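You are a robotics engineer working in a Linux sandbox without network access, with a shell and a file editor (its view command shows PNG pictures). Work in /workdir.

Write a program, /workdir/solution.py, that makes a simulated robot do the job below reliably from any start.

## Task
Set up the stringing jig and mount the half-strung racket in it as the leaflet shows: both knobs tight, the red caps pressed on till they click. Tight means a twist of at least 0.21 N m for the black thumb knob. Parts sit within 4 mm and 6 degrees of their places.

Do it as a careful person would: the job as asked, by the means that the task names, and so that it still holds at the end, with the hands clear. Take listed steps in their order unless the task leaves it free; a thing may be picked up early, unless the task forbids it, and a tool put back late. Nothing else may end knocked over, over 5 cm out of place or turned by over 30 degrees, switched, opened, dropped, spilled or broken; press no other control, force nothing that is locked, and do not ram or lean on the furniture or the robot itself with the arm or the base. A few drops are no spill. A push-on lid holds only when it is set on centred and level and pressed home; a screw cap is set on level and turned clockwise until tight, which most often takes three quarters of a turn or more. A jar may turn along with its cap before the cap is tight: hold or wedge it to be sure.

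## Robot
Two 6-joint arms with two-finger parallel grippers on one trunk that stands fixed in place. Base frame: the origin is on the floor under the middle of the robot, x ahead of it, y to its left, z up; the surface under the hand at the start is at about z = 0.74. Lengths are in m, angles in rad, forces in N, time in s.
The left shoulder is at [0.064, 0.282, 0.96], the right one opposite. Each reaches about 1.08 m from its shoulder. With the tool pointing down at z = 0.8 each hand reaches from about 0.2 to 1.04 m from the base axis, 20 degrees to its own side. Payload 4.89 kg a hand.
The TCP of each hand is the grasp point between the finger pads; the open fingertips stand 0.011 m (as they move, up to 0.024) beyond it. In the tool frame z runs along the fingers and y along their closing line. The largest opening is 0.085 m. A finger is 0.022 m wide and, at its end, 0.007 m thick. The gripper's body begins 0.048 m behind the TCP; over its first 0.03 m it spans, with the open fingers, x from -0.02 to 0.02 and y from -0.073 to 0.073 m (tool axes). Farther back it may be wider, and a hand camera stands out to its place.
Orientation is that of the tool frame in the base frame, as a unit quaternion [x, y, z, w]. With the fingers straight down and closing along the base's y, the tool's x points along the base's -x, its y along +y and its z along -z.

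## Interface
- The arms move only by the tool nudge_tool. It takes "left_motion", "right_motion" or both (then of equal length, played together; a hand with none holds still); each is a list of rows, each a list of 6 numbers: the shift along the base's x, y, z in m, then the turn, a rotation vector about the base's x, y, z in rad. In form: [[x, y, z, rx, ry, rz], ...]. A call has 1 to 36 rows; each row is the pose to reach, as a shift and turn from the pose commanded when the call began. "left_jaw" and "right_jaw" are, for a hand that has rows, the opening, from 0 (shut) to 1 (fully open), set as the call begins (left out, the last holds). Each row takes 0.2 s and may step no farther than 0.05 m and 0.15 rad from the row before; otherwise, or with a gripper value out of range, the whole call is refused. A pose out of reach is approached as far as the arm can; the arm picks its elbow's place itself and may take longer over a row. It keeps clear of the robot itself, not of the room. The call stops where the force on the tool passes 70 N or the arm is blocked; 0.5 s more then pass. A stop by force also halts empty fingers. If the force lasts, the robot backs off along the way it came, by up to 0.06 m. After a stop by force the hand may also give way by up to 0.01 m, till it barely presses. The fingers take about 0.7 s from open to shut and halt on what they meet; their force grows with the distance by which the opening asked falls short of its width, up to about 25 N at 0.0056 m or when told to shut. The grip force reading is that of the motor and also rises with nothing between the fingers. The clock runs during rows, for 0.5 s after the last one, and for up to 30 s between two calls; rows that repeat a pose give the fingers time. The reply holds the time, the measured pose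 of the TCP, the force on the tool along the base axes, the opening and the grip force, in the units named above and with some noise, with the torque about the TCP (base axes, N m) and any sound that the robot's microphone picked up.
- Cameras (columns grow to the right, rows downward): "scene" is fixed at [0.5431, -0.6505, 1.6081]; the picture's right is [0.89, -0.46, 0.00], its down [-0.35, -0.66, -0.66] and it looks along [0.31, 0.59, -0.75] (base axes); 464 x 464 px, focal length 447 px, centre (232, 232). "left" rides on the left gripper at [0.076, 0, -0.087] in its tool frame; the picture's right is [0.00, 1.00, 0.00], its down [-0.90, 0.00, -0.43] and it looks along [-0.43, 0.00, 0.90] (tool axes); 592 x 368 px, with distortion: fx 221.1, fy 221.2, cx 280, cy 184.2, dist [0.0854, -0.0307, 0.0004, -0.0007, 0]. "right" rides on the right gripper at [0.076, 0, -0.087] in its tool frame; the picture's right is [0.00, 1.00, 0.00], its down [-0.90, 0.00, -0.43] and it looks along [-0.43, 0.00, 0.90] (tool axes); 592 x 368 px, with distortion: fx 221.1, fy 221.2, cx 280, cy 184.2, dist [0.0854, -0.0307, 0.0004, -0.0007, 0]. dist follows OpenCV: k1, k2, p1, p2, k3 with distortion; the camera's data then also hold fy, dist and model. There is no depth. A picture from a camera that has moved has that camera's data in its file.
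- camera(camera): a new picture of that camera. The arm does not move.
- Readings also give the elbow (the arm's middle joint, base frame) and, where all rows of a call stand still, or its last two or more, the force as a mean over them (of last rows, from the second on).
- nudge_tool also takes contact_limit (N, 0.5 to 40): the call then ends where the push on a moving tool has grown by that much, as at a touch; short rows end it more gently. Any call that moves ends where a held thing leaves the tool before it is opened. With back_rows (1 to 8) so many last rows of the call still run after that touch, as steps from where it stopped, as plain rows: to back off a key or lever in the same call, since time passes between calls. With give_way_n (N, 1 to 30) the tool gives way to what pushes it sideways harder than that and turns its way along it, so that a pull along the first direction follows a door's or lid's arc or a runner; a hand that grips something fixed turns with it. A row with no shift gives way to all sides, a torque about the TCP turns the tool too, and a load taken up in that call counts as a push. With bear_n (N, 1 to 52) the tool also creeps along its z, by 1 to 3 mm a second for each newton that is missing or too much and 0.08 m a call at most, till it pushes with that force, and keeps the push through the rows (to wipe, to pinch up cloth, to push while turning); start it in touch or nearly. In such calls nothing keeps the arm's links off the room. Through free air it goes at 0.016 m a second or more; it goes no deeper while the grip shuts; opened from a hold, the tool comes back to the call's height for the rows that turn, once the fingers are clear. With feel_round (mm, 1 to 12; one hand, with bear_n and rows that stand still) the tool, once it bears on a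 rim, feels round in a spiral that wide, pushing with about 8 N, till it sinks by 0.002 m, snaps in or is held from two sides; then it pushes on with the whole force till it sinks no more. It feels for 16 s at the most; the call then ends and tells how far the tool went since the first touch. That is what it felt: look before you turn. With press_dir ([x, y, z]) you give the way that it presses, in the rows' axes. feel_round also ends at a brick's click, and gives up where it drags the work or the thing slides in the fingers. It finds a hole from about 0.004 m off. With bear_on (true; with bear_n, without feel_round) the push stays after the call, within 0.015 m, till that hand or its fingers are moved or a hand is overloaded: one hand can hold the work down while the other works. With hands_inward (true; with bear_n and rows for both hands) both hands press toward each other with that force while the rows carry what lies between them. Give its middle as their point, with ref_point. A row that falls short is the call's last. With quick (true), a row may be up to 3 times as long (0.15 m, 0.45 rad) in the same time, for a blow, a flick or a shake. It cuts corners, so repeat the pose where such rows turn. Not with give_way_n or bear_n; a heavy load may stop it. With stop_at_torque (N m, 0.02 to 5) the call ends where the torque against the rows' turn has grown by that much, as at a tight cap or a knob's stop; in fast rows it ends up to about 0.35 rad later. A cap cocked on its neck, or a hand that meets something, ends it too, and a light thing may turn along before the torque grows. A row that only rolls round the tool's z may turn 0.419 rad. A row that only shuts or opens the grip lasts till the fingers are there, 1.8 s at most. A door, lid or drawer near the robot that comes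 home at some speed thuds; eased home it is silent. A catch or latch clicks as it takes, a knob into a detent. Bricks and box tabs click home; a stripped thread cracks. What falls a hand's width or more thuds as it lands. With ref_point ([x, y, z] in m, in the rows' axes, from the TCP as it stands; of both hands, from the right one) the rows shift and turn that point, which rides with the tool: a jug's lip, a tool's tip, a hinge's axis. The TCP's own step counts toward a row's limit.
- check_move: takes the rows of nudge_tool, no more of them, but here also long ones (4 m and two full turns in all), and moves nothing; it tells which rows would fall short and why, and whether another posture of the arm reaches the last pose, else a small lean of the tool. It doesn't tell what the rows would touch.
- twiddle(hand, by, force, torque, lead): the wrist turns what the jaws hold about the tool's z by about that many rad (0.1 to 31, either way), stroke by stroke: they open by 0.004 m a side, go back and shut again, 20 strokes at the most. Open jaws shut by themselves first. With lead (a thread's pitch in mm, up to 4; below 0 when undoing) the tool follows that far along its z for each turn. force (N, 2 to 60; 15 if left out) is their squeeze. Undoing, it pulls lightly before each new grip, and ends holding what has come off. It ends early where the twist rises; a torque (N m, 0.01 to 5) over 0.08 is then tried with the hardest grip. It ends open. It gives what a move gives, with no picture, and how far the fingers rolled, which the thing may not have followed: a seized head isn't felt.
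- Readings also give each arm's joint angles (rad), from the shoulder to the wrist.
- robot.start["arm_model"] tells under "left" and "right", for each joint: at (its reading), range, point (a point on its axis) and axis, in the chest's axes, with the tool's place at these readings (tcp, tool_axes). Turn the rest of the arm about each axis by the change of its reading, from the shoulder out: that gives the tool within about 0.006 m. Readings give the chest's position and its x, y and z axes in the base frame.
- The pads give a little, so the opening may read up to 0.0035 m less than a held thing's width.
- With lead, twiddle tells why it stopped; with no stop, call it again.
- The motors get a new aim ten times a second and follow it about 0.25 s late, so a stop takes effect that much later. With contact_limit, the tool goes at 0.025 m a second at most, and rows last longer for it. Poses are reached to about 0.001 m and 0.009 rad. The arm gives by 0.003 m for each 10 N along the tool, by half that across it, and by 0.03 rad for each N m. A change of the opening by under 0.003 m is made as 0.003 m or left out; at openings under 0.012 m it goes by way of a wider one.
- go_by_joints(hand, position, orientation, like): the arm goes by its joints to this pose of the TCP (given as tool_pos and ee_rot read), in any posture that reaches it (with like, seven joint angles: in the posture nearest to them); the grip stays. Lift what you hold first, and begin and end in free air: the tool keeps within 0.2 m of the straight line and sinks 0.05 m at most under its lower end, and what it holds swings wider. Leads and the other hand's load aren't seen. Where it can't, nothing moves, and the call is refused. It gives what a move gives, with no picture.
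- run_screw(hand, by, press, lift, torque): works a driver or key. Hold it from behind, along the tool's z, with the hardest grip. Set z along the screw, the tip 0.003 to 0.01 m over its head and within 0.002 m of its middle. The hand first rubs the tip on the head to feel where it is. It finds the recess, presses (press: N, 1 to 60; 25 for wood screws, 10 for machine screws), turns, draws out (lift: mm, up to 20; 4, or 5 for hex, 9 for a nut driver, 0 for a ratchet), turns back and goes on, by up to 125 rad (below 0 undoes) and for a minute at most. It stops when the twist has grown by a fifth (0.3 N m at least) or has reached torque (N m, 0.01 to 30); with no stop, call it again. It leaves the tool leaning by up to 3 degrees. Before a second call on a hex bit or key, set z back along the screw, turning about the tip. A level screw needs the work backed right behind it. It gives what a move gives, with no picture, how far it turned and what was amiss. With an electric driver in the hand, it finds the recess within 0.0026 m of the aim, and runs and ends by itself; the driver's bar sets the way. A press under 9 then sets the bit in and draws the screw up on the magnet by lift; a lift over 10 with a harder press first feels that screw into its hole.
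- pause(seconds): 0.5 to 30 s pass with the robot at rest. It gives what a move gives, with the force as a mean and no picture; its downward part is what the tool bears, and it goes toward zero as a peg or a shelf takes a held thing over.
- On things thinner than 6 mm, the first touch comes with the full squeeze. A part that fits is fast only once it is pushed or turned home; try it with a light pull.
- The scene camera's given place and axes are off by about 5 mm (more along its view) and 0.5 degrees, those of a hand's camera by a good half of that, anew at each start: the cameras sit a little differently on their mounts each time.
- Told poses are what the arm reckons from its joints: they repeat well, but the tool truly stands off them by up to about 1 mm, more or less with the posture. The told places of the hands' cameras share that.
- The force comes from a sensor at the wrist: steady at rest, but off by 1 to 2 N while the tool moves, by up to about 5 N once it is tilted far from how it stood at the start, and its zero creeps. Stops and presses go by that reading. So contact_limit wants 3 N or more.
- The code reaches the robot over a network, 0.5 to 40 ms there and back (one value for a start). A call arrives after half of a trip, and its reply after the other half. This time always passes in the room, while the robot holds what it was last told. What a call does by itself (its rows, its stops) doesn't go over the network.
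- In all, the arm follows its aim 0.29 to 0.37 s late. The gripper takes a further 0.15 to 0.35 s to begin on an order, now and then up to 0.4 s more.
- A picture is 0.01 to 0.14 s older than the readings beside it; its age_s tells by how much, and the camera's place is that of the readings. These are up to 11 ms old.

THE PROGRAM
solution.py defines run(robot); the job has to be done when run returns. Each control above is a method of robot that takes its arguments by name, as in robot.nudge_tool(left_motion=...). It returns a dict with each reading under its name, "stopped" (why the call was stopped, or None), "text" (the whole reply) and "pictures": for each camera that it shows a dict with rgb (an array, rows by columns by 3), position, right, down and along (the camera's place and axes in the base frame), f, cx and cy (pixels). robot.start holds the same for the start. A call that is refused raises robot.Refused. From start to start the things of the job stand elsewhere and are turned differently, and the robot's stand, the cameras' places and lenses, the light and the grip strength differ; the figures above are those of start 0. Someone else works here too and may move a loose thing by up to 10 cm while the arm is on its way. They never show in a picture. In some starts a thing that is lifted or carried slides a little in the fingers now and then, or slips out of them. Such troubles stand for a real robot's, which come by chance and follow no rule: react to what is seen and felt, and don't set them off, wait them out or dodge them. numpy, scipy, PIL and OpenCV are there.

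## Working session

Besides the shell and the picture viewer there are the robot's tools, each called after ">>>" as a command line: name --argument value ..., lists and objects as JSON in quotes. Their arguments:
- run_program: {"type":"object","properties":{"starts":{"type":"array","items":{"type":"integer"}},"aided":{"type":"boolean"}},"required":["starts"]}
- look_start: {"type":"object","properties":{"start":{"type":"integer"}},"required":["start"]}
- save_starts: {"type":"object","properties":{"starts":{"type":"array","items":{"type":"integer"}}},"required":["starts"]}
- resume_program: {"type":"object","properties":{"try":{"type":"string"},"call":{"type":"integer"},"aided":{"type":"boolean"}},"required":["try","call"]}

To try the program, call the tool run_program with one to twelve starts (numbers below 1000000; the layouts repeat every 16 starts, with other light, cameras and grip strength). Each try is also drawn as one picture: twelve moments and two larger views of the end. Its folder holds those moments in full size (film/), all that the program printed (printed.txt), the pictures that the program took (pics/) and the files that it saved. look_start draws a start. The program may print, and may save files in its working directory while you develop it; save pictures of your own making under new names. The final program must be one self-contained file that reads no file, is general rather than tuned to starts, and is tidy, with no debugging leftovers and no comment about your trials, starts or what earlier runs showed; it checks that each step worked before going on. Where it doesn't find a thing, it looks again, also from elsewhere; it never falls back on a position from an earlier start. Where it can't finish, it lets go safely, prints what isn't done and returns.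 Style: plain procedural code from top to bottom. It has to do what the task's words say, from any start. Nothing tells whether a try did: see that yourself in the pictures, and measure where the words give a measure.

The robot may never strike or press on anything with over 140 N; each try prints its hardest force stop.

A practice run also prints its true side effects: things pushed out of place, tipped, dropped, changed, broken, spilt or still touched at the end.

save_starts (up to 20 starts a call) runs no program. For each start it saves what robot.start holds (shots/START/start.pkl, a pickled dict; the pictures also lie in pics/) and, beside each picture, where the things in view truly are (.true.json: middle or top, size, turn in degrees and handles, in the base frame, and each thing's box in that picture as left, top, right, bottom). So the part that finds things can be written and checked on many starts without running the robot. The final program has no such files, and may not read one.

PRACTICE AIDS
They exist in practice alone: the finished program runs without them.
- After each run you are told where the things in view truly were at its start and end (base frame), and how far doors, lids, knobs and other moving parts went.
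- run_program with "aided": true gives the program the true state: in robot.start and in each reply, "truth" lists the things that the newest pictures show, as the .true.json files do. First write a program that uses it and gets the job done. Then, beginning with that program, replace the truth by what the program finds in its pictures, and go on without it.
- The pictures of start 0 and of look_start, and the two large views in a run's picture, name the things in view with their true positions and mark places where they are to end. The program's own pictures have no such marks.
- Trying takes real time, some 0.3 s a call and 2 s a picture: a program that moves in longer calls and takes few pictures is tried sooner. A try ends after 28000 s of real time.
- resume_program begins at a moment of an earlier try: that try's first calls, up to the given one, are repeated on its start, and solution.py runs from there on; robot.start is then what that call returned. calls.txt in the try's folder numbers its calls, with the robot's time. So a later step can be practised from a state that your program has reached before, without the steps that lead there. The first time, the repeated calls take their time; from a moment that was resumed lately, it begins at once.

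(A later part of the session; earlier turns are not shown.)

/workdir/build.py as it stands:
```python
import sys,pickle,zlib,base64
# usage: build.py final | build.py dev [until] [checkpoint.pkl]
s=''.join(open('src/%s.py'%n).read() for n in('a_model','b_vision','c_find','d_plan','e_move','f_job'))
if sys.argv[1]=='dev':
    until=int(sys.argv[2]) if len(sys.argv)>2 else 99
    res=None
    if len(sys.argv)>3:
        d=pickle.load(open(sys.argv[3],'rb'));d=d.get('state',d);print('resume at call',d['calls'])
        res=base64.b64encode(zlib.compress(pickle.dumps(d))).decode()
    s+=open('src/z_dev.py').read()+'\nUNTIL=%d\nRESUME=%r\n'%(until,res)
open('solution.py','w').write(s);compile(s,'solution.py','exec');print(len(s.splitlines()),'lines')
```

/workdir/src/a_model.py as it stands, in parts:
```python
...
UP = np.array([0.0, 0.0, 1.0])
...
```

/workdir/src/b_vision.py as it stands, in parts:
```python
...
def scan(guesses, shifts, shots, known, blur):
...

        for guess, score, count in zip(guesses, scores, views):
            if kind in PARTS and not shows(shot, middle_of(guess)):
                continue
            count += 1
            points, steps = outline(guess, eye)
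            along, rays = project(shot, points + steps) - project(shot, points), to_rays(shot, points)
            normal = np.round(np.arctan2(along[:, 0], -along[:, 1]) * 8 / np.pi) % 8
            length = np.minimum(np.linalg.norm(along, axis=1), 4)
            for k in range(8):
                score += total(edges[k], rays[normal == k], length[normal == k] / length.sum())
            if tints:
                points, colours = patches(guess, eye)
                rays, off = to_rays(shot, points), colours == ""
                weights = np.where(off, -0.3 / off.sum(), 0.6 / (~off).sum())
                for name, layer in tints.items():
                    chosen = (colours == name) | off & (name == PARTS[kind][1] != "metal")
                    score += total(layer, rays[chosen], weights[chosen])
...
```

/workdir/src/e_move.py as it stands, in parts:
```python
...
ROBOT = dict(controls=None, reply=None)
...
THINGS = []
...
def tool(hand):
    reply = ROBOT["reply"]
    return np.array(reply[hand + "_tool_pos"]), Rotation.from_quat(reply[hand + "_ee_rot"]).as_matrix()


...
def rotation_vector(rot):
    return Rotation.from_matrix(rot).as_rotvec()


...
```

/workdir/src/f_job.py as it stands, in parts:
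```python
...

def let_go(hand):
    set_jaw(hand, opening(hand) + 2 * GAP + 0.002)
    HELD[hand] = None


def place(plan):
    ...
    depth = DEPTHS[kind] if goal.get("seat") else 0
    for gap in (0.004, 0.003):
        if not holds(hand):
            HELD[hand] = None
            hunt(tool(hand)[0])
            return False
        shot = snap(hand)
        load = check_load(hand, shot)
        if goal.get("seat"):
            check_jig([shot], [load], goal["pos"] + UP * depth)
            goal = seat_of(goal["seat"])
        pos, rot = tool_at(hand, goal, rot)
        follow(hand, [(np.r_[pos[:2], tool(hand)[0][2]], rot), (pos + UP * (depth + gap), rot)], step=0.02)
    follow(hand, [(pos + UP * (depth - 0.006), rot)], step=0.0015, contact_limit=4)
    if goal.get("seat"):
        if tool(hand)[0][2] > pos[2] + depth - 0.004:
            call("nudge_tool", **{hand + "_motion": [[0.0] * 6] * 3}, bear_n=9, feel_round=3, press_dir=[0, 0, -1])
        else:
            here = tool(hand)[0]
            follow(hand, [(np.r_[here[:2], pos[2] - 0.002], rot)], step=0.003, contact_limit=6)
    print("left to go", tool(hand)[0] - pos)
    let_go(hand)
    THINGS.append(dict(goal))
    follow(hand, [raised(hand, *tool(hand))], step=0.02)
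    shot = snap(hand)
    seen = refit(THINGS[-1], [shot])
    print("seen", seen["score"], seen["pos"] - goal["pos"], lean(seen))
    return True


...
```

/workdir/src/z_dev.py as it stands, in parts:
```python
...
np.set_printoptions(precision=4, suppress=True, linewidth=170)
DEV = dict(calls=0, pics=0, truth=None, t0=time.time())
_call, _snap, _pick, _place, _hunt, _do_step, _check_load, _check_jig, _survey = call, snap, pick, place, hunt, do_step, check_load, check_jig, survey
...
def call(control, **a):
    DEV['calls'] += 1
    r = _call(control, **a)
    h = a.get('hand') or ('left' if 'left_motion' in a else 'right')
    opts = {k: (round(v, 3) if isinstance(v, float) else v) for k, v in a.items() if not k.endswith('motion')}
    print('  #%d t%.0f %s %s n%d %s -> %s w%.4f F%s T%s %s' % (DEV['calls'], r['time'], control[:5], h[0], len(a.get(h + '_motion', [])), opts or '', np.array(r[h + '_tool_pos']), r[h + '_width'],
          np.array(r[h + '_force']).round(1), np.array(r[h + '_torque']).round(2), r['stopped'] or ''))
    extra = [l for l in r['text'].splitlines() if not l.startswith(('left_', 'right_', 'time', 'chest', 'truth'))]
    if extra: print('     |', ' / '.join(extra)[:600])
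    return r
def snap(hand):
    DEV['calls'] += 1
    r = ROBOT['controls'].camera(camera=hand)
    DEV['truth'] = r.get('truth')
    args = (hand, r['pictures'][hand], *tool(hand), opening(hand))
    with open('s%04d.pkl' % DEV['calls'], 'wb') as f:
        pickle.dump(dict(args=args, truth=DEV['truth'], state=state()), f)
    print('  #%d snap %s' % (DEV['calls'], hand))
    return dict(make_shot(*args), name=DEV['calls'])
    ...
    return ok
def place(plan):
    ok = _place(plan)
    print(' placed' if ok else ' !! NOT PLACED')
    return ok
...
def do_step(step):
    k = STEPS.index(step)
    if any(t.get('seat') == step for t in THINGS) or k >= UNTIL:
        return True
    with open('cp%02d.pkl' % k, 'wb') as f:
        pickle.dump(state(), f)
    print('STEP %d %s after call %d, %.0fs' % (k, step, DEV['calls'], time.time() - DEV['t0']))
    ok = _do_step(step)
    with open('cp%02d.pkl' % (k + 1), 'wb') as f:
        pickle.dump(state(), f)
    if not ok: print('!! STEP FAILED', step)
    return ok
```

```bash
cd /workdir && python - <<'EOF'
s=open('/workdir/src/f_job.py').read()
a=s.index("    follow(hand, [(pos + UP * (depth - 0.006), rot)]")
b=s.index("    let_go(hand)\n    THINGS.append")
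s=s[:a]+'''    if goal.get("seat"):
        sink(hand, pos[2], depth, kind)
    else:
        follow(hand, [(pos - 0.003 * UP, rot)], step=0.0015, contact_limit=3)
    print("left to go", tool(hand)[0] - pos)
    if kind == "knob" and goal.get("seat"):
        for _ in range(3):
            reply = call("twiddle", hand=hand, by=12, force=20, torque=0.3, lead=1.0)
            if reply["stopped"]:
                break
        print("left to go", tool(hand)[0] - pos)
    if kind == "cap" and goal.get("seat"):
        lower(hand, tool(hand)[0][2] - 0.015, 0.001, 25)
        print("left to go", tool(hand)[0] - pos)
        lower(hand, tool(hand)[0][2] + 0.004, 0.002, 25)
'''+s[b:]
s=s.replace('''def place(plan):''','''def lower(hand, level, step, limit):
    pos, rot = tool(hand)
    return follow(hand, [(np.r_[pos[:2], level], rot)], step=step, rest=1, contact_limit=limit)


def sink(hand, level, depth, kind):
    """Lower the tool to this level, feeling for the way in wherever the part bears on something before that."""
    free = lower(hand, level + depth - 0.006, 0.0015, 4)
    for _ in range(3):
        if free:
            lower(hand, level - 0.003, 0.003, 7)
        if tool(hand)[0][2] < level + 0.002:
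            break
        before = tool(hand)[0][2]
        call("nudge_tool", **{hand + "_motion": [[0.0] * 6] * 3}, bear_n=9, feel_round=3, press_dir=[0, 0, -1])
        free = tool(hand)[0][2] > level + 0.002
        if tool(hand)[0][2] > before - 0.001:
            break


def place(plan):''')
open('/workdir/src/f_job.py','w').write(s)
s=open('/workdir/src/z_dev.py').read()
s=s.replace("'chest', 'truth'))]","'chest', 'truth')) and 'joints allow' not in l and l != r['stopped']]")
s=s.replace("r['stopped'] or ''))","(r['stopped'] or '').split(';')[0].replace('the force on the tool changed by as much as was asked','TOUCH')))")
s=s.replace("def snap(hand):","""_follow = follow
def follow(hand, poses, *a, **k):
    ok = _follow(hand, poses, *a, **k)
    if ok: print('       miss', ((tool(hand)[0] - poses[-1][0]) * 1000).round(1), np.degrees(rotation_vector(tool(hand)[1] @ poses[-1][1].T)).round(2))
    return ok
def snap(hand):""")
s=s.replace("    r = _call(control, **a)\n","    t0 = time.time()\n    r = _call(control, **a)\n    DEV['wait'] = DEV.get('wait', 0) + time.time() - t0\n")
s=s.replace("    r = ROBOT['controls'].camera(camera=hand)\n","    t0 = time.time()\n    r = ROBOT['controls'].camera(camera=hand)\n    DEV['cam'] = DEV.get('cam', 0) + time.time() - t0\n")
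s=s.replace("after call %d, %.0fs' % (k, step, DEV['calls'], time.time() - DEV['t0']))","after call %d, %.0fs (moves %.0f, cam %.0f)' % (k, step, DEV['calls'], time.time() - DEV['t0'], DEV.get('wait', 0), DEV.get('cam', 0)))")
open('/workdir/src/z_dev.py','w').write(s)
s=open('/workdir/src/b_vision.py').read()
s=s.replace("length = np.minimum(np.linalg.norm(along, axis=1), 4)\n","length = np.clip(np.linalg.norm(along, axis=1), 0.01, 4)\n")
open('/workdir/src/b_vision.py','w').write(s)
EOF
python build.py dev
```

```text
1440 lines
```

>>> run_program --starts '[21,17,18,19]' --aided true

```text
start 21: the program ran to its end; ended at 1218 s after 437 calls; force stops 0; side effects: none; picture: runs/009_start21/film.png
truly, at the start (base frame, m): stringing jig base middle [0.858, 0.039, 0.793], turned -90.0 degrees; silver end post middle [0.76, -0.173, 0.78], turned -86.0 degrees; white clamp disc middle [1.073, 0.548, 0.746], turned 123.0 degrees; silver end post middle [0.842, -0.325, 0.772], turned 147.0 degrees; white clamp disc middle [0.954, 0.488, 0.754], turned 87.0 degrees; blue side post middle [0.684, -0.153, 0.787], turned 45.0 degrees; blue side post middle [0.703, -0.224, 0.787], turned -86.0 degrees; blue side post middle [0.707, -0.28, 0.787], turned -86.0 degrees; blue side post middle [0.679, -0.331, 0.787], turned 102.0 degrees; brass string clamp middle [0.623, -0.201, 0.777], turned 170.0 degrees; brass string clamp middle [0.649, -0.265, 0.777], turned -86.0 degrees; green shaft rest middle [0.77, -0.323, 0.776], turned -86.0 degrees; purple string spool middle [0.873, 0.355, 0.761], turned -90.0 degrees; yellow setting awl middle [0.955, 0.355, 0.801], turned -90.0 degrees; half-strung racket middle [0.685, 0.24, 0.751],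 turned -7.0 degrees; black thumb knob middle [0.955, 0.427, 0.76], turned 180.0 degrees
truly, at the end (base frame, m): stringing jig base middle [0.858, 0.039, 0.793], turned -90.0 degrees; silver end post middle [0.858, 0.196, 0.788], turned -56.0 degrees; white clamp disc middle [1.073, 0.548, 0.746], turned 123.0 degrees; silver end post middle [0.858, -0.025, 0.788], turned 166.0 degrees; white clamp disc middle [0.858, -0.025, 0.827], turned -43.0 degrees; blue side post middle [0.951, 0.161, 0.795], turned 85.0 degrees; blue side post middle [0.949, 0.014, 0.796], turned -16.0 degrees; blue side post middle [0.767, 0.015, 0.796], turned -65.0 degrees; blue side post middle [0.766, 0.16, 0.795], turned 72.0 degrees; brass string clamp middle [0.836, 0.12, 0.785], turned -90.0 degrees; brass string clamp middle [0.88, 0.05, 0.785], turned -89.0 degrees; green shaft rest middle [0.858, -0.199, 0.784], turned -76.0 degrees; purple string spool middle [0.796, 0.257, 0.769], turned -129.0 degrees; yellow setting awl middle [0.912, 0.252, 0.809], turned -91.0 degrees; half-strung racket middle [0.858, -0.125, 0.816], turned 0.0 degrees; black thumb knob middle [0.858, 0.197, 0.846], turned -141.0 degrees
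 [-0.  -0.3 -0.5] [ 0.16  0.01 -0.02]
  #419 snap left
  #420 t1193 nudge l n16 {'left_jaw': 1.0} -> [0.8715 0.3546 0.9036] w0.0851 F[ 1.7 -0.4  0.6] T[ 0.08  0.25 -0.04] 
       miss [0.2 0.6 0.3] [-0.12 -0.26  0.11]
  #421 snap left
  #422 t1195 nudge l n6 {'left_jaw': 0.659} -> [0.8721 0.3543 0.8108] w0.0562 F[ 1.6 -0.6  0.6] T[ 0.1   0.23 -0.03] 
       miss [0.5 0.2 0.2] [0.11 0.2  0.01]
  #423 snap left
  #424 t1196 nudge l n2  -> [0.8717 0.3544 0.8098] w0.0559 F[ 1.4 -0.3  0.7] T[ 0.04  0.2  -0.03] 
       miss [ 0.3 -0.1 -0.8] [-0.12 -0.15  0.11]
  #425 t1199 nudge l n11 {'contact_limit': 5} -> [0.871  0.3543 0.7747] w0.0559 F[ 1.5 -0.6  0.8] T[ 0.08  0.24 -0.03] 
       miss [-0.4 -0.2  0.5] [ 0.15  0.2  -0.44]
  #426 t1201 nudge l n4 {'left_jaw': 0.0} -> [0.871  0.3543 0.775 ] w0.0475 F[ 1.2 -0.7  0.8] T[ 0.12  0.17 -0.02] 
 picked score 0.58 err [-1.2 -0.5  0.3] tilt 0.0/0
  #427 t1203 nudge l n7  -> [0.8705 0.3543 0.9024] w0.0475 F[ 1.3 -1.1 -0.4] T[ 0.16  0.18 -0.04] 
       miss [-0.5  0.  -0.7] [0. 0. 0.]
  #428 t1205 nudge l n8  -> [0.7941 0.2573 0.9037] w0.0475 F[1.9 0.2 0.1] T[ 0.    0.27 -0.08] 
       miss [0.2 0.  0.6] [-0.22  0.13  0.33]
  #429 snap left
   load moved [0.1 0.1 0.9] mm [-0.   0.9  0. ] deg like 0.58 err [-0.   0.7  0.1] tilt 0.9/0
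   jig moved [1.8 0.1] mm at [0.8586 0.0849 0.74  ]
  #430 t1208 nudge l n8  -> [0.7958 0.2573 0.8197] w0.0475 F[ 1.1 -0.3  0.7] T[ 0.06  0.16 -0.05] 
       miss [ 0.5 -0.2  0.1] [-0.04 -0.13 -0.16]
  #431 snap left
   load moved [-0.1 -0.   0.2] mm [ 0.  -0.1 -0. ] deg like 0.67 err [ 0.   0.5 -1.1] tilt 0.2/1
   jig moved [-0.5  0.9] mm at [0.8581 0.0859 0.74  ]
  #432 t1209 nudge l n4  -> [0.7947 0.259  0.8184] w0.0475 F[ 1.7 -0.2  0.2] T[ 0.04  0.23 -0.05] 
       miss [ 0.1  0.4 -0.4] [-0.08 -0.17 -0.16]
  #433 t1211 nudge l n7 {'contact_limit': 4} -> [0.7946 0.2587 0.8096] w0.0475 F[ 1.3 -0.7  0.6] T[ 0.13  0.18 -0.05] 
       miss [-0.1 -0.3 -0.2] [0. 0. 0.]
  #434 t1214 nudge l n11 {'contact_limit': 7} -> [0.7951 0.2586 0.7829] w0.0475 F[ 0.9 -0.4  4.3] T[ 0.09  0.22 -0.04] 
       miss [ 0.5 -0.1  2.1] [0.25 0.03 0.01]
left to go [ 0.0005  0.     -0.0009]
  #435 t1216 nudge l n4 {'left_jaw': 0.676} -> [0.7938 0.259  0.781 ] w0.0574 F[1.5 0.1 0.7] T[ 0.    0.2  -0.07] 
  #436 t1218 nudge l n9  -> [0.794  0.2588 0.9039] w0.0574 F[ 1.3 -0.3 -0.3] T[ 0.04  0.17 -0.07] 
       miss [ 0.2 -0.2  0.2] [0. 0. 0.]
  #437 snap left
seen 0.6497926530335666 [-0.0009 -0.0008  0.0003] 0.0
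 placed

start 17: the program ran to its end; ended at 1472 s after 558 calls; force stops 0; side effects: none; picture: runs/009_start17/film.png
truly, at the start (base frame, m): stringing jig base middle [0.858, -0.011, 0.793], turned -90.0 degrees; silver end post middle [0.768, -0.215, 0.78], turned -90.0 degrees; white clamp disc middle [0.979, 0.547, 0.754], turned 57.0 degrees; silver end post middle [0.863, -0.362, 0.772], turned 157.0 degrees; white clamp disc middle [0.958, 0.453, 0.754], turned -90.0 degrees; blue side post middle [0.708, -0.206, 0.787], turned -90.0 degrees; blue side post middle [0.708, -0.262, 0.787], turned -90.0 degrees; blue side post middle [0.708, -0.318, 0.787], turned -90.0 degrees; blue side post middle [0.708, -0.374, 0.787], turned -90.0 degrees; brass string clamp middle [0.633, -0.224, 0.777], turned 70.0 degrees; brass string clamp middle [0.651, -0.3, 0.777], turned -90.0 degrees; green shaft rest middle [0.765, -0.351, 0.776], turned -177.0 degrees; purple string spool middle [0.996, 0.356, 0.759], turned 2.0 degrees; yellow setting awl middle [0.955, 0.305, 0.801], turned -90.0 degrees; half-strung racket middle [0.685, 0.19, 0.751], turned -7.0 degrees; black thumb knob middle [0.934, 0.372, 0.76], turned -18.0 degrees
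truly, at the end (base frame, m): stringing jig base middle [0.858, -0.011, 0.793], turned -90.0 degrees; silver end post middle [0.858, 0.146, 0.788], turned -56.0 degrees; white clamp disc middle [0.979, 0.547, 0.754], turned 57.0 degrees; silver end post middle [0.858, -0.076, 0.788], turned 177.0 degrees; white clamp disc middle [0.858, -0.075, 0.827], turned 161.0 degrees; blue side post middle [0.951, 0.111, 0.795], turned -60.0 degrees; blue side post middle [0.766, 0.11, 0.795], turned -130.0 degrees; blue side post middle [0.767, -0.036, 0.795], turned -71.0 degrees; blue side post middle [0.949, -0.035, 0.795], turned -129.0 degrees; brass string clamp middle [0.836, 0.071, 0.785], turned 90.0 degrees; brass string clamp middle [0.88, 0.001, 0.785], turned -90.0 degrees; green shaft rest middle [0.858, -0.249, 0.784], turned -168.0 degrees; purple string spool middle [0.797, 0.208, 0.769], turned -38.0 degrees; yellow setting awl middle [0.91, 0.204, 0.809], turned -100.0 degrees; half-strung racket middle [0.857, -0.175, 0.816], turned 0.0 degrees; black thumb knob middle [0.858, 0.147, 0.845], turned -6.0 degrees
.07  0.04] 
       miss [ 0.  -0.1 -0.5] [ 0.37  0.19 -0.15]
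  #542 snap left
  #543 t1441 nudge l n6 {'left_jaw': 0.659} -> [0.9953 0.3531 0.8136] w0.0566 F[0.4 0.3 0.1] T[-0.04  0.03  0.03] 
       miss [-0.2  0.   0.4] [-0.32 -0.25  0.26]
  #544 snap left
  #545 t1442 nudge l n2  -> [0.9953 0.3528 0.8136] w0.0566 F[ 0.4  0.8 -0.6] T[-0.09  0.02  0.  ] 
       miss [-0.1 -0.4  0.4] [0.12 0.04 0.06]
  #546 t1446 nudge l n13 {'contact_limit': 5} -> [0.9957 0.3532 0.7726] w0.0566 F[-0.2  0.5  0.2] T[-0.08 -0.05  0.  ] 
       miss [ 0.3 -0.  -0.2] [0.12 0.04 0.06]
  #547 t1447 nudge l n4 {'left_jaw': 0.0} -> [0.9958 0.3532 0.7728] w0.0468 F[0.  0.7 0.2] T[-0.09 -0.03 -0.01] 
 picked score 0.69 err [ 1.6 -0.3 -0.9] tilt 15.9/16
  #548 t1450 nudge l n7  -> [0.9957 0.3532 0.9076] w0.0468 F[-0.6  0.6 -0.6] T[-0.06 -0.12 -0.03] 
       miss [-0.1  0.  -0.6] [-0.02  0.11  0.01]
  #549 t1452 nudge l n10  -> [0.7908 0.2089 0.9145] w0.0468 F[ 1.3  1.6 -0.3] T[-0.19  0.17 -0.16] 
       miss [-0.6  0.3  0.5] [-0.05  0.25 -0.12]
  #550 snap left
   load moved [-0.6  0.  -0.3] mm [ 0.1  0.3 -0.1] deg like 0.67 err [ 2.  -0.3 -0.6] tilt 0.5/1
   jig moved [0.6 0.8] mm at [0.8604 0.0356 0.74  ]
  #551 t1455 nudge l n8  -> [0.7923 0.2099 0.8176] w0.0468 F[ 0.9  1.2 -0.9] T[-0.17  0.08 -0.12] 
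       miss [ 0.8  0.4 -0.4] [ 0.11 -0.49 -0.16]
  #552 snap left
   load moved [-0.3 -0.   0. ] mm [ 0.1 -0.1 -0.1] deg like 0.68 err [ 2.  -0.3 -0.3] tilt 0.5/1
   jig moved [-1.2  0.6] mm at [0.8594 0.0362 0.74  ]
  #553 t1456 nudge l n4  -> [0.79   0.2099 0.8169] w0.0468 F[ 0.3  0.4 -0.6] T[-0.06  0.01 -0.06] 
       miss [-0.1 -0.2 -0. ] [-0.27  0.31  0.35]
  #554 t1458 nudge l n7 {'contact_limit': 4} -> [0.7903 0.21   0.8154] w0.0468 F[ 1.2  0.1 -0.7] T[-0.1   0.   -0.07] stopped in row 5 (left hand): TOUCH
  #555 t1468 nudge l n3 {'bear_n': 9, 'feel_round': 3, 'press_dir': [0, 0, -1]} -> [0.7925 0.2091 0.7819] w0.0464 F[-0.5  0.9  0.8] T[-0.09  0.1  -0.09] stopped in row 3 (left hand): it sank and bears again, or is held from two sides
     | the left tool went since the first touch: [0.0013, -0.0001, -0.0003]
left to go [ 0.0024 -0.001  -0.    ]
  #556 t1470 nudge l n4 {'left_jaw': 0.664} -> [0.7924 0.2092 0.782 ] w0.0569 F[ 0.7  1.2 -0.3] T[-0.15  0.07 -0.12] 
  #557 t1472 nudge l n9  -> [0.7926 0.2091 0.9131] w0.0569 F[ 0.3  0.4 -0.6] T[-0.06 -0.01 -0.05] 
       miss [ 0.2 -0.1 -0.9] [0. 0. 0.]
  #558 snap left
seen 0.6285167936991642 [ 0.0015 -0.0007  0.0003] 0.0
 placed

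start 18: the program ran to its end; ended at 1543 s after 566 calls; force stops 0; side effects: none; picture: runs/009_start18/film.png
truly, at the start (base frame, m): stringing jig base middle [0.858, -0.011, 0.793], turned -90.0 degrees; silver end post middle [0.768, -0.215, 0.78], turned -90.0 degrees; white clamp disc middle [0.958, 0.529, 0.754], turned -90.0 degrees; silver end post middle [0.861, -0.314, 0.772], turned 59.0 degrees; white clamp disc middle [0.958, 0.453, 0.754], turned -90.0 degrees; blue side post middle [0.708, -0.206, 0.787], turned -90.0 degrees; blue side post middle [0.708, -0.262, 0.787], turned -90.0 degrees; blue side post middle [0.708, -0.318, 0.787], turned -90.0 degrees; blue side post middle [0.711, -0.364, 0.787], turned 101.0 degrees; brass string clamp middle [0.651, -0.22, 0.777], turned -90.0 degrees; brass string clamp middle [0.651, -0.3, 0.777], turned -90.0 degrees; green shaft rest middle [0.768, -0.365, 0.776], turned -90.0 degrees; purple string spool middle [0.891, 0.315, 0.761], turned 96.0 degrees; yellow setting awl middle [0.955, 0.305, 0.801], turned -90.0 degrees; half-strung racket middle [0.685, 0.19, 0.751], turned -7.0 degrees; black thumb knob middle [0.955, 0.377, 0.76], turned 180.0 degrees
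truly, at the end (base frame, m): stringing jig base middle [0.858, -0.011, 0.793], turned -90.0 degrees; silver end post middle [0.858, 0.147, 0.788], turned -60.0 degrees; white clamp disc middle [0.858, 0.147, 0.827], turned -100.0 degrees; silver end post middle [0.857, -0.075, 0.788], turned 69.0 degrees; white clamp disc middle [0.858, -0.075, 0.827], turned 142.0 degrees; blue side post middle [0.951, 0.111, 0.795], turned 1.0 degrees; blue side post middle [0.949, -0.035, 0.795], turned -30.0 degrees; blue side post middle [0.766, 0.111, 0.795], turned -9.0 degrees; blue side post middle [0.767, -0.035, 0.795], turned 131.0 degrees; brass string clamp middle [0.836, 0.071, 0.785], turned -90.0 degrees; brass string clamp middle [0.88, 0.001, 0.785], turned -90.0 degrees; green shaft rest middle [0.858, -0.25, 0.784], turned -92.0 degrees; purple string spool middle [0.796, 0.208, 0.769], turned 56.0 degrees; yellow setting awl middle [1.009, 0.178, 0.772], turned -113.0 degrees; half-strung racket middle [0.858, -0.175, 0.816], turned 0.0 degrees; black thumb knob middle [0.858, 0.147, 0.845], turned -140.0 degrees
6] T[0.22 0.02 0.02] 
       miss [0.4 0.3 0.5] [-0.07 -0.09  0.23]
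  #548 snap left
  #549 t1515 nudge l n16 {'left_jaw': 1.0} -> [0.8906 0.3146 0.9025] w0.0850 F[ 0.7 -0.3  0.7] T[0.06 0.11 0.02] 
       miss [-0.3  0.1 -0.8] [ 0.03 -0.02 -0.46]
  #550 snap left
  #551 t1518 nudge l n6 {'left_jaw': 0.659} -> [0.8906 0.3145 0.8105] w0.0566 F[ 0.7 -0.2  0.6] T[0.04 0.12 0.03] 
       miss [-0.3 -0.1 -0.1] [-0.01 -0.02  0.12]
  #552 snap left
  #553 t1519 nudge l n2  -> [0.8907 0.3145 0.8107] w0.0566 F[ 0.7 -0.4  0.5] T[0.07 0.12 0.03] 
       miss [ 0.1 -0.3  0.1] [-0.01 -0.02  0.11]
  #554 t1522 nudge l n12 {'contact_limit': 5} -> [0.8911 0.3143 0.7742] w0.0566 F[ 0.7 -0.5  1. ] T[0.1  0.1  0.04] 
       miss [ 0.5 -0.5  0. ] [-0.01 -0.02  0.11]
  #555 t1524 nudge l n4 {'left_jaw': 0.0} -> [0.8912 0.3143 0.7744] w0.0472 F[ 0.6 -0.5  0.9] T[0.08 0.09 0.04] 
 picked score 0.64 err [-0.1 -0.2  0.3] tilt 0.0/0
  #556 t1526 nudge l n7  -> [0.891  0.3146 0.9029] w0.0472 F[ 0.6 -0.4  0. ] T[0.08 0.09 0.01] 
       miss [-0.2  0.3 -0.4] [0. 0. 0.]
  #557 t1528 nudge l n8  -> [0.7961 0.208  0.9037] w0.0472 F[ 1.  -0.1  0.5] T[0.05 0.15 0.  ] 
       miss [-0.3  0.3  0.4] [ 0.19  0.14 -0.09]
  #558 snap left
   load moved [-0.4 -0.   0.5] mm [ 0.   1.1 -0. ] deg like 0.57 err [ 0.4 -0.3  0.1] tilt 1.3/0
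   jig moved [-0.1  0.1] mm at [0.8578 0.0358 0.74  ]
  #559 t1531 nudge l n8  -> [0.796  0.2085 0.8186] w0.0472 F[ 0.9 -0.1  0.9] T[0.04 0.14 0.01] 
       miss [0.4 0.1 0. ] [-0.41  0.13 -0.05]
  #560 snap left
   load moved [ 0.2 -0.   0.7] mm [ 0.  -0.1 -0. ] deg like 0.64 err [ 0.4 -0.  -0.7] tilt 0.5/1
   jig moved [0.6 0.9] mm at [0.8582 0.0366 0.74  ]
  #561 t1533 nudge l n4  -> [0.7963 0.2091 0.8186] w0.0472 F[ 0.6 -0.2  0.7] T[0.06 0.11 0.  ] 
       miss [ 0.  -0.1  0.3] [-0.11 -0.17 -0.02]
  #562 t1535 nudge l n8 {'contact_limit': 4} -> [0.7959 0.2087 0.8088] w0.0472 F[ 0.6 -0.2  0.6] T[0.05 0.09 0.  ] 
       miss [-0.4 -0.4 -0.5] [0. 0. 0.]
  #563 t1538 nudge l n11 {'contact_limit': 7} -> [0.7963 0.2083 0.7826] w0.0472 F[-1.2 -3.3  5.3] T[0.04 0.1  0.  ] 
       miss [ 0.4 -0.4  2.3] [0. 0. 0.]
left to go [ 0.     -0.0009 -0.0007]
  #564 t1540 nudge l n4 {'left_jaw': 0.673} -> [0.7963 0.2083 0.7826] w0.0573 F[0.2 0.2 1.5] T[0.01 0.05 0.01] 
  #565 t1543 nudge l n9  -> [0.7959 0.2095 0.9019] w0.0573 F[ 1.  -0.4  0. ] T[0.08 0.14 0.  ] 
       miss [-0.4  1.2 -2.1] [0. 0. 0.]
  #566 snap left
seen 0.6585868795472634 [ 0.0001 -0.0006  0.0003] 0.0
 placed

start 19: the program ran to its end; ended at 1477 s after 575 calls; force stops 0; side effects: none; picture: runs/009_start19/film.png
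truly, at the start (base frame, m): stringing jig base middle [0.858, -0.011, 0.793], turned -90.0 degrees; silver end post middle [0.768, -0.215, 0.78], turned -90.0 degrees; white clamp disc middle [0.958, 0.529, 0.754], turned -90.0 degrees; silver end post middle [0.846, -0.349, 0.772], turned -42.0 degrees; white clamp disc middle [0.93, 0.434, 0.754], turned 29.0 degrees; blue side post middle [0.712, -0.185, 0.787], turned 174.0 degrees; blue side post middle [0.708, -0.262, 0.787], turned -90.0 degrees; blue side post middle [0.631, -0.274, 0.787], turned 157.0 degrees; blue side post middle [0.708, -0.34, 0.787], turned -89.0 degrees; brass string clamp middle [0.651, -0.22, 0.777], turned -90.0 degrees; brass string clamp middle [0.612, -0.337, 0.774], turned -177.0 degrees; green shaft rest middle [0.781, -0.354, 0.776], turned 17.0 degrees; purple string spool middle [0.873, 0.305, 0.761], turned -90.0 degrees; yellow setting awl middle [0.955, 0.305, 0.801], turned -90.0 degrees; half-strung racket middle [0.685, 0.19, 0.751], turned -7.0 degrees; black thumb knob middle [0.986, 0.368, 0.76], turned -122.0 degrees
truly, at the end (base frame, m): stringing jig base middle [0.858, -0.011, 0.793], turned -90.0 degrees; silver end post middle [0.858, 0.146, 0.788], turned -60.0 degrees; white clamp disc middle [0.857, 0.147, 0.827], turned -90.0 degrees; silver end post middle [0.858, -0.075, 0.788], turned -33.0 degrees; white clamp disc middle [0.858, -0.075, 0.827], turned -63.0 degrees; blue side post middle [0.95, 0.111, 0.795], turned -176.0 degrees; blue side post middle [0.949, -0.035, 0.795], turned -90.0 degrees; blue side post middle [0.767, -0.036, 0.795], turned 136.0 degrees; blue side post middle [0.765, 0.11, 0.795], turned -58.0 degrees; brass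 string clamp middle [0.836, 0.071, 0.785], turned -90.0 degrees; brass string clamp middle [0.612, -0.337, 0.774], turned -177.0 degrees; green shaft rest middle [0.858, -0.249, 0.784], turned 27.0 degrees; purple string spool middle [0.796, 0.208, 0.769], turned -130.0 degrees; yellow setting awl middle [0.91, 0.206, 0.809], turned -101.0 degrees; half-strung racket middle [0.862, -0.172, 0.816], turned 1.0 degrees; black thumb knob middle [0.858, 0.147, 0.845], turned -50.0 degrees
 -0.3] [ 0.16 -0.01 -0.14]
  #557 snap left
  #558 t1450 nudge l n16 {'left_jaw': 1.0} -> [0.873  0.303  0.9032] w0.0853 F[-1.2  0.2  0.4] T[-0.06 -0.12 -0.01] 
       miss [-0.3 -0.2 -0.1] [ 0.1  -0.02  0.24]
  #559 snap left
  #560 t1452 nudge l n6 {'left_jaw': 0.659} -> [0.874  0.3039 0.8108] w0.0564 F[-1.4 -0.1  0.6] T[-0.02 -0.16 -0.01] 
       miss [0.1 0.4 0.2] [ 0.02 -0.02 -0.33]
  #561 snap left
  #562 t1453 nudge l n2  -> [0.874  0.3039 0.8109] w0.0564 F[-1.5 -0.6  0.6] T[ 0.05 -0.19  0.  ] 
       miss [0.1 0.1 0.3] [ 0.1  -0.02  0.25]
  #563 t1456 nudge l n12 {'contact_limit': 5} -> [0.874  0.3039 0.7738] w0.0564 F[-1.5  0.1  1. ] T[-0.02 -0.15 -0.01] 
       miss [ 0.1  0.1 -0.4] [-0.02 -0.02  0.24]
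  #564 t1458 nudge l n4 {'left_jaw': 0.0} -> [0.874  0.3039 0.7741] w0.0476 F[-1.4 -0.5  2.5] T[ 0.08 -0.21  0.  ] 
 picked score 0.74 err [ 1.3 -1.2  0.3] tilt 0.0/0
  #565 t1460 nudge l n7  -> [0.874  0.3038 0.9032] w0.0476 F[-0.5 -0.1 -0.6] T[-0.01 -0.03 -0.02] 
       miss [ 0.  -0.1 -0.1] [-0.12 -0.    0.11]
  #566 t1463 nudge l n8  -> [0.7961 0.2071 0.9034] w0.0476 F[-0.5  1.  -0.1] T[-0.15 -0.04 -0.02] 
       miss [-0.4 -0.2  0.1] [-0.24  0.63  0.02]
  #567 snap left
   load moved [0.2 0.  1.2] mm [ 0.   0.8 -0. ] deg like 0.76 err [ 1.3 -1.1 -0.6] tilt 1.3/1
   jig moved [ 0.  -0.2] mm at [0.858  0.0347 0.74  ]
  #568 t1465 nudge l n8  -> [0.797  0.2071 0.8187] w0.0476 F[-0.9  0.   0.3] T[-0.03 -0.09  0.  ] 
       miss [ 0.8 -0.1 -0.3] [ 0.39 -0.38 -0.04]
  #569 snap left
   load moved [-0.5 -0.   0.1] mm [ 0.1  0.1 -0. ] deg like 0.80 err [ 2.  -1.4 -0.4] tilt 0.5/1
   jig moved [0.8 0.6] mm at [0.8586 0.0353 0.74  ]
  #570 t1467 nudge l n4  -> [0.7964 0.2085 0.8187] w0.0476 F[-0.7 -0.1  0.3] T[-0.01 -0.06 -0.01] 
       miss [-0.2  0.3  0.6] [-0.15 -0.08  0.03]
  #571 t1469 nudge l n8 {'contact_limit': 4} -> [0.7966 0.2079 0.8085] w0.0476 F[-0.7  0.1 -0.1] T[-0.09 -0.06 -0.01] 
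       miss [ 0.2 -0.6 -0.6] [0. 0. 0.]
  #572 t1472 nudge l n11 {'contact_limit': 7} -> [0.7968 0.2077 0.7824] w0.0476 F[-0.2 -0.5  1.3] T[-0.03 -0.02 -0.01] stopped in row 11 (left hand): TOUCH
left to go [ 0.0002 -0.0005 -0.0007]
  #573 t1474 nudge l n4 {'left_jaw': 0.678} -> [0.7968 0.2077 0.7825] w0.0585 F[-0.3  0.1  0.2] T[-0.04  0.   -0.01] 
  #574 t1477 nudge l n9  -> [0.7969 0.2079 0.9039] w0.0585 F[-1.2 -0.2 -0.6] T[-0.03 -0.15 -0.01] 
       miss [ 0.1  0.2 -0. ] [0. 0. 0.]
  #575 snap left
seen 0.6782816504662303 [-0.0005 -0.0003  0.0003] 0.0
 placed
```

```bash
cd /workdir && python - <<'EOF'
s=open('/workdir/src/z_dev.py').read()
s=s.replace("DEV = dict(","""import builtins
SAID = []
def print(*a):
    line = ' '.join(str(x) for x in a)
    with open('log.txt', 'a') as f:
        f.write(line + '\\n')
    if '!!' in line or line.startswith(('Not done', 'Done')): SAID.append(line[:70])
_run = run
def run(robot):
    try:
        _run(robot)
    finally:
        builtins.print('; '.join(SAID)[-500:], '%.0fs' % (time.time() - DEV['t0']))
DEV = dict(""",1)
open('/workdir/src/z_dev.py','w').write(s)
EOF
for s in 21 17 18 19; do echo == $s; grep -E 'STEP|!!|PICK|left to go|seen|after hunt' runs/009_start$s/printed.txt | awk '{printf "%s%s", (/^STEP/?"\n":" | "), $0}' | sed -E 's/PICK [a-z ]+ at \[[^]]*\]//g; s/ to \([^)]*\)//g; s/left to go//g; s/([0-9]\.[0-9]{2})[0-9]{6,}/\1/g; s/after call //; s/STEP //; s/, [-0-9., ]+\)/)/; s/\(moves[^)]*\)//; s/  +/ /g; s/\| seen ([0-9.]+) \[[^]]*\] [0-9.]+/s\1/g' | cut -c1-330 | tail -n +9; done; grep STEP runs/009_start21/printed.txt | tail -1
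```

```text
== 21
7 ('clamp') 185, 949s | lean 0 by left tilt 0 cost 0.1 | [-0.0005 -0. -0.0009] s0.41
8 ('clamp') 206, 1030s | lean 0 by left tilt 8 cost 0.4 | [ 0.0002 -0.0002 -0.0007] s0.43
9 ('racket') 226, 1094s | lean 91 by right tilt 100 cost 0.3 | [ 0.0001 -0. -0.0014] s0.76
10 ('disc') 247, 1176s | lean 0 by left tilt 15 cost 0.8 | [0.0007 0.002 0.0001] s0.37
11 ('disc') 269, 1270s | !! STEP FAILED ('disc', 0.0, 0.111, 0.081)
12 ('knob') 269, 1271s | lean 0 by left tilt 0 cost 2.0 to [0.674 0.18 0.74 ] | !! NOT PICKED score 0.66 no truth near | lean 8 by left tilt 0 cost 2.1 to [0.674 0.18 0.74 ] | [ 0.0003 -0.0004 -0.0015] s0.50 | lean 0 by right tilt 0 cost 0.6 | [0.0012 0.0015 0.0047] | [ 0.0005 0.0018 -0.0028] s0.59
13 ('knob') 318, 1858s | lean 2 by left tilt 0 cost 0.3 | !! NOT PICKED score 0.65 err [ 0.2 -0.4 -2.8] tilt 8.1/0 | lean 8 by left tilt 0 cost 0.4 | [0.0009 0.0002 0.0043] | [ 0.0012 -0.0002 -0.0001] s0.53
14 ('cap') 348, 2404s | lean 0 by left tilt 8 cost 0.6 | [0.0001 0. 0.0018] | [0.0007 0.0005 0.0006] s0.64
15 ('cap') 370, 2506s | lean 21 by right tilt 22 cost 1.9 | [-0.0001 0.0005 0.0004] | [ 0.0003 0.0009 -0.0012] s0.63
16 ('cap') 395, 2627s | !! STEP FAILED ('cap', -0.0921, 0.075, 0.081)
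17 ('cap') 395, 2629s | !! STEP FAILED ('cap', -0.0921, -0.0713, 0.081)
18 ('awl') 395, 2632s | lean 3 by left tilt 8 cost 0.1 | [-0.0031 -0.0049 -0.0004] s0.02
19 ('spool') 417, 2741s | lean 0 by left tilt 8 cost 0.1 | [ 0.0005 0. -0.0009] s0.64
== 17
7 ('clamp') 205, 1035s | lean 0 by left tilt 0 cost 0.1 | [ 0.003 0.0002 -0.0005] s0.26
8 ('clamp') 226, 1129s | lean 0 by right tilt 8 cost 0.4 | [0. 0.0004 0.0002] s0.46
9 ('racket') 247, 1210s | lean 91 by right tilt 90 cost 0.2 | [-0.0005 0.0003 -0.0021] s0.65
10 ('disc') 268, 1273s | lean 0 by left tilt 15 cost 0.9 | [-0.0009 0.001 -0.0003] s0.32
11 ('disc') 290, 1359s | lean 0 by left tilt 30 cost 1.7 | !! NOT PICKED score 0.59 err [ 1.6 -0.3 0.3] tilt 0.0/0 | lean 0 by left tilt 30 cost 1.7 | !! NOT PICKED score 0.59 err [ 1.9 -0.2 0.3] tilt 0.0/0 | lean 0 by left tilt 30 cost 1.7 | !! NOT PICKED score 0.59 err [ 1.7 -0.2 0.3] tilt 0.0/0 | lean 0 by left tilt 30 cost 1
12 ('knob') 345, 1501s | lean 0 by left tilt 8 cost 1.9 to [0.626 0.228 0.74 ] | !! NOT PICKED score 0.67 err [ 1.6 0.2 -1.4] tilt 8.6/0 | lean 0 by left tilt 8 cost 1.9 to [0.674 0.138 0.74 ] | !! NOT PICKED score 0.64 no truth near | lean 8 by left tilt 8 cost 2.2 to [0.626 0.228 0.74 ] | [-0.0007 -0.0002 -0.0007] s0.46 | lean
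13 ('knob') 398, 2157s | lean 9 by left tilt 0 cost 1.0 | [-0.0002 -0.0007 0.0027] | [-0.0006 -0.0009 -0.0024] s0.44
14 ('cap') 424, 2824s | lean 0 by left tilt 15 cost 0.7 | [0.0004 0.0003 0.0017] | [ 0.0011 0.0001 -0.0029] s0.63
15 ('cap') 446, 2923s | lean 0 by right tilt 22 cost 1.5 | [-0.0006 0. 0.0017] | [-0.0003 0.0005 -0.0013] s0.62
16 ('cap') 470, 3044s | lean 0 by left tilt 15 cost 0.7 | [0.0005 0.0005 0.0019] | [ 0.0008 0.0002 -0.0015] s0.65
17 ('cap') 494, 3158s | lean 0 by left tilt 30 cost 1.4 | [0.0006 0.0005 0.0017] | [ 0.0015 0.0004 -0.0041] s0.69
18 ('awl') 517, 3258s | lean 2 by left tilt 8 cost 0.1 | [-0.004 -0.0034 0.0008] s0.01
19 ('spool') 538, 3365s | lean 16 by left tilt 30 cost 1.2 | [ 0.0024 -0.001 -0. ] s0.62
== 18
7 ('clamp') 226, 1108s | lean 0 by left tilt 8 cost 0.2 | [ 0. 0.0001 -0.0002] s0.44
8 ('clamp') 247, 1188s | lean 0 by right tilt 8 cost 0.4 | [0.001 0.0006 0.0031] s0.50
9 ('racket') 273, 1417s | lean 91 by right tilt 90 cost 0.2 | [ 0.0001 -0.0003 -0.0009] s0.73
10 ('disc') 294, 1471s | lean 0 by left tilt 15 cost 1.0 | [-0.0009 0.0013 -0.0002] s0.36
11 ('disc') 316, 1561s | lean 0 by left tilt 22 cost 1.7 | [ 0.0003 -0.0005 -0.0003] s0.25
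12 ('knob') 336, 1626s | lean 0 by left tilt 0 cost 1.8 to [0.626 0.18 0.74 ] | [ 0. 0.0002 -0.0002] s0.46 | lean 0 by right tilt 0 cost 0.4 | [ 0.0002 -0.0006 0.0062] | [ 0.0022 -0.0003 0.0008] s0.48
13 ('knob') 379, 2303s | lean 0 by left tilt 0 cost 0.6 | !! NOT PICKED score 0.63 err [ 1. -0.1 -1.7] tilt 6.6/0 | lean 7 by left tilt 0 cost 0.5 | [0.0001 0.0003 0.0032] | [ 0.0012 -0.0002 -0.0021] s0.50
14 ('cap') 411, 3068s | lean 0 by left tilt 15 cost 0.7 | [ 0.0005 -0.0003 0.0017] | [ 0.0011 -0.0001 -0.0011] s0.62
15 ('cap') 433, 3169s | lean 20 by right tilt 22 cost 1.7 | [0.0001 0.0001 0.0019] | [ 0.0003 -0. 0.0004] s0.61
16 ('cap') 457, 3286s | lean 0 by left tilt 15 cost 0.7 | !! HUNT {'cap': 1} [0.8796 0.4927 0.9067] | after hunt {} | !! NOT PLACED | lean 0 by left tilt 22 cost 1.0 | [-0.0003 -0. 0.0014] | [ 0.0001 -0.0003 -0.0027] s0.66
17 ('cap') 500, 3457s | lean 0 by left tilt 30 cost 1.4 | [ 0.0007 -0.0003 0.0007] | [ 0.0004 -0.0001 -0.0037] s0.68
18 ('awl') 523, 3571s | lean 3 by left tilt 8 cost 0.1 | [-0.0013 0.0011 0.0003] s0.03
19 ('spool') 546, 3769s | lean 0 by left tilt 8 cost 0.1 | [ 0. -0.0009 -0.0007] s0.65
== 19
7 ('clamp') 187, 874s | lean 0 by left tilt 8 cost 0.2 | [0. 0.0001 0.0002] s0.47
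8 ('clamp') 209, 951s | lean 18 by left tilt 8 cost 0.5 | !! NOT PICKED score 0.58 err [ 1.3 -1.1 -2.6] tilt 15.8/16 | lean 16 by left tilt 15 cost 0.5 | !! NOT PICKED score 0.59 err [ 1.4 -1. -2.4] tilt 15.9/16 | lean 16 by left tilt 8 cost 0.5 | !! NOT PICKED score 0.62 err [ 1.3 -0.9 -2.4] tilt 15.7/16 | lean 16 by left tilt 
9 ('racket') 281, 1159s | lean 91 by right tilt 90 cost 0.2 | [-0.0002 -0.0001 -0.0012] s0.67
10 ('disc') 303, 1239s | lean 0 by left tilt 15 cost 0.9 | [-0.0001 0.0001 -0.0001] s0.34
11 ('disc') 324, 1315s | lean 0 by left tilt 22 cost 1.3 | [-0.0024 -0.0004 0.0006] s0.26
12 ('knob') 344, 1386s | lean 0 by left tilt 0 cost 1.7 to [0.626 0.228 0.74 ] | !! NOT PICKED score 0.65 no truth near | lean 8 by left tilt 0 cost 1.7 to [0.626 0.228 0.74 ] | [ 0.0001 -0.0001 -0.0004] s0.46 | lean 0 by right tilt 0 cost 0.4 | !! NOT PICKED score 0.61 no truth near | lean 0 by right tilt 0 cost 0.4 | [ 0.0002 
13 ('knob') 396, 2013s | lean 0 by left tilt 8 cost 2.1 to [0.914 0.432 0.748] | [-0. -0.0004 0.0002] s0.52 | lean 0 by left tilt 0 cost 0.4 | [0.0002 0.0007 0.0064] | [-0.0007 0.0013 0.0017] s0.44
14 ('cap') 439, 2754s | lean 0 by left tilt 15 cost 0.8 | [0.0005 0.0005 0.0009] | [ 0.0018 0.0001 -0.0012] s0.66
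15 ('cap') 462, 2872s | lean 21 by right tilt 22 cost 1.5 | [0.0002 0.0006 0.0004] | [ 0.0009 0.0011 -0.0025] s0.63
16 ('cap') 486, 2982s | lean 0 by left tilt 30 cost 1.4 | [-0.0014 0.0017 0.0022] | [-0.0009 0.0008 -0.0037] s0.67
17 ('cap') 511, 3209s | lean 20 by left tilt 38 cost 1.9 | [ 0.0027 -0.0005 0. ] | [ 0.0027 0. -0.0014] s0.68
18 ('awl') 534, 3395s | lean 2 by left tilt 8 cost 0.2 | [-0.0049 -0.0013 0.0004] s0.08
19 ('spool') 555, 3485s | lean 0 by left tilt 8 cost 0.1 | [ 0.0002 -0.0005 -0.0007] s0.67
STEP 19 ('spool', -0.062, 0.172, 0.016) after call 417, 2741s (moves 2305, cam 239)
```

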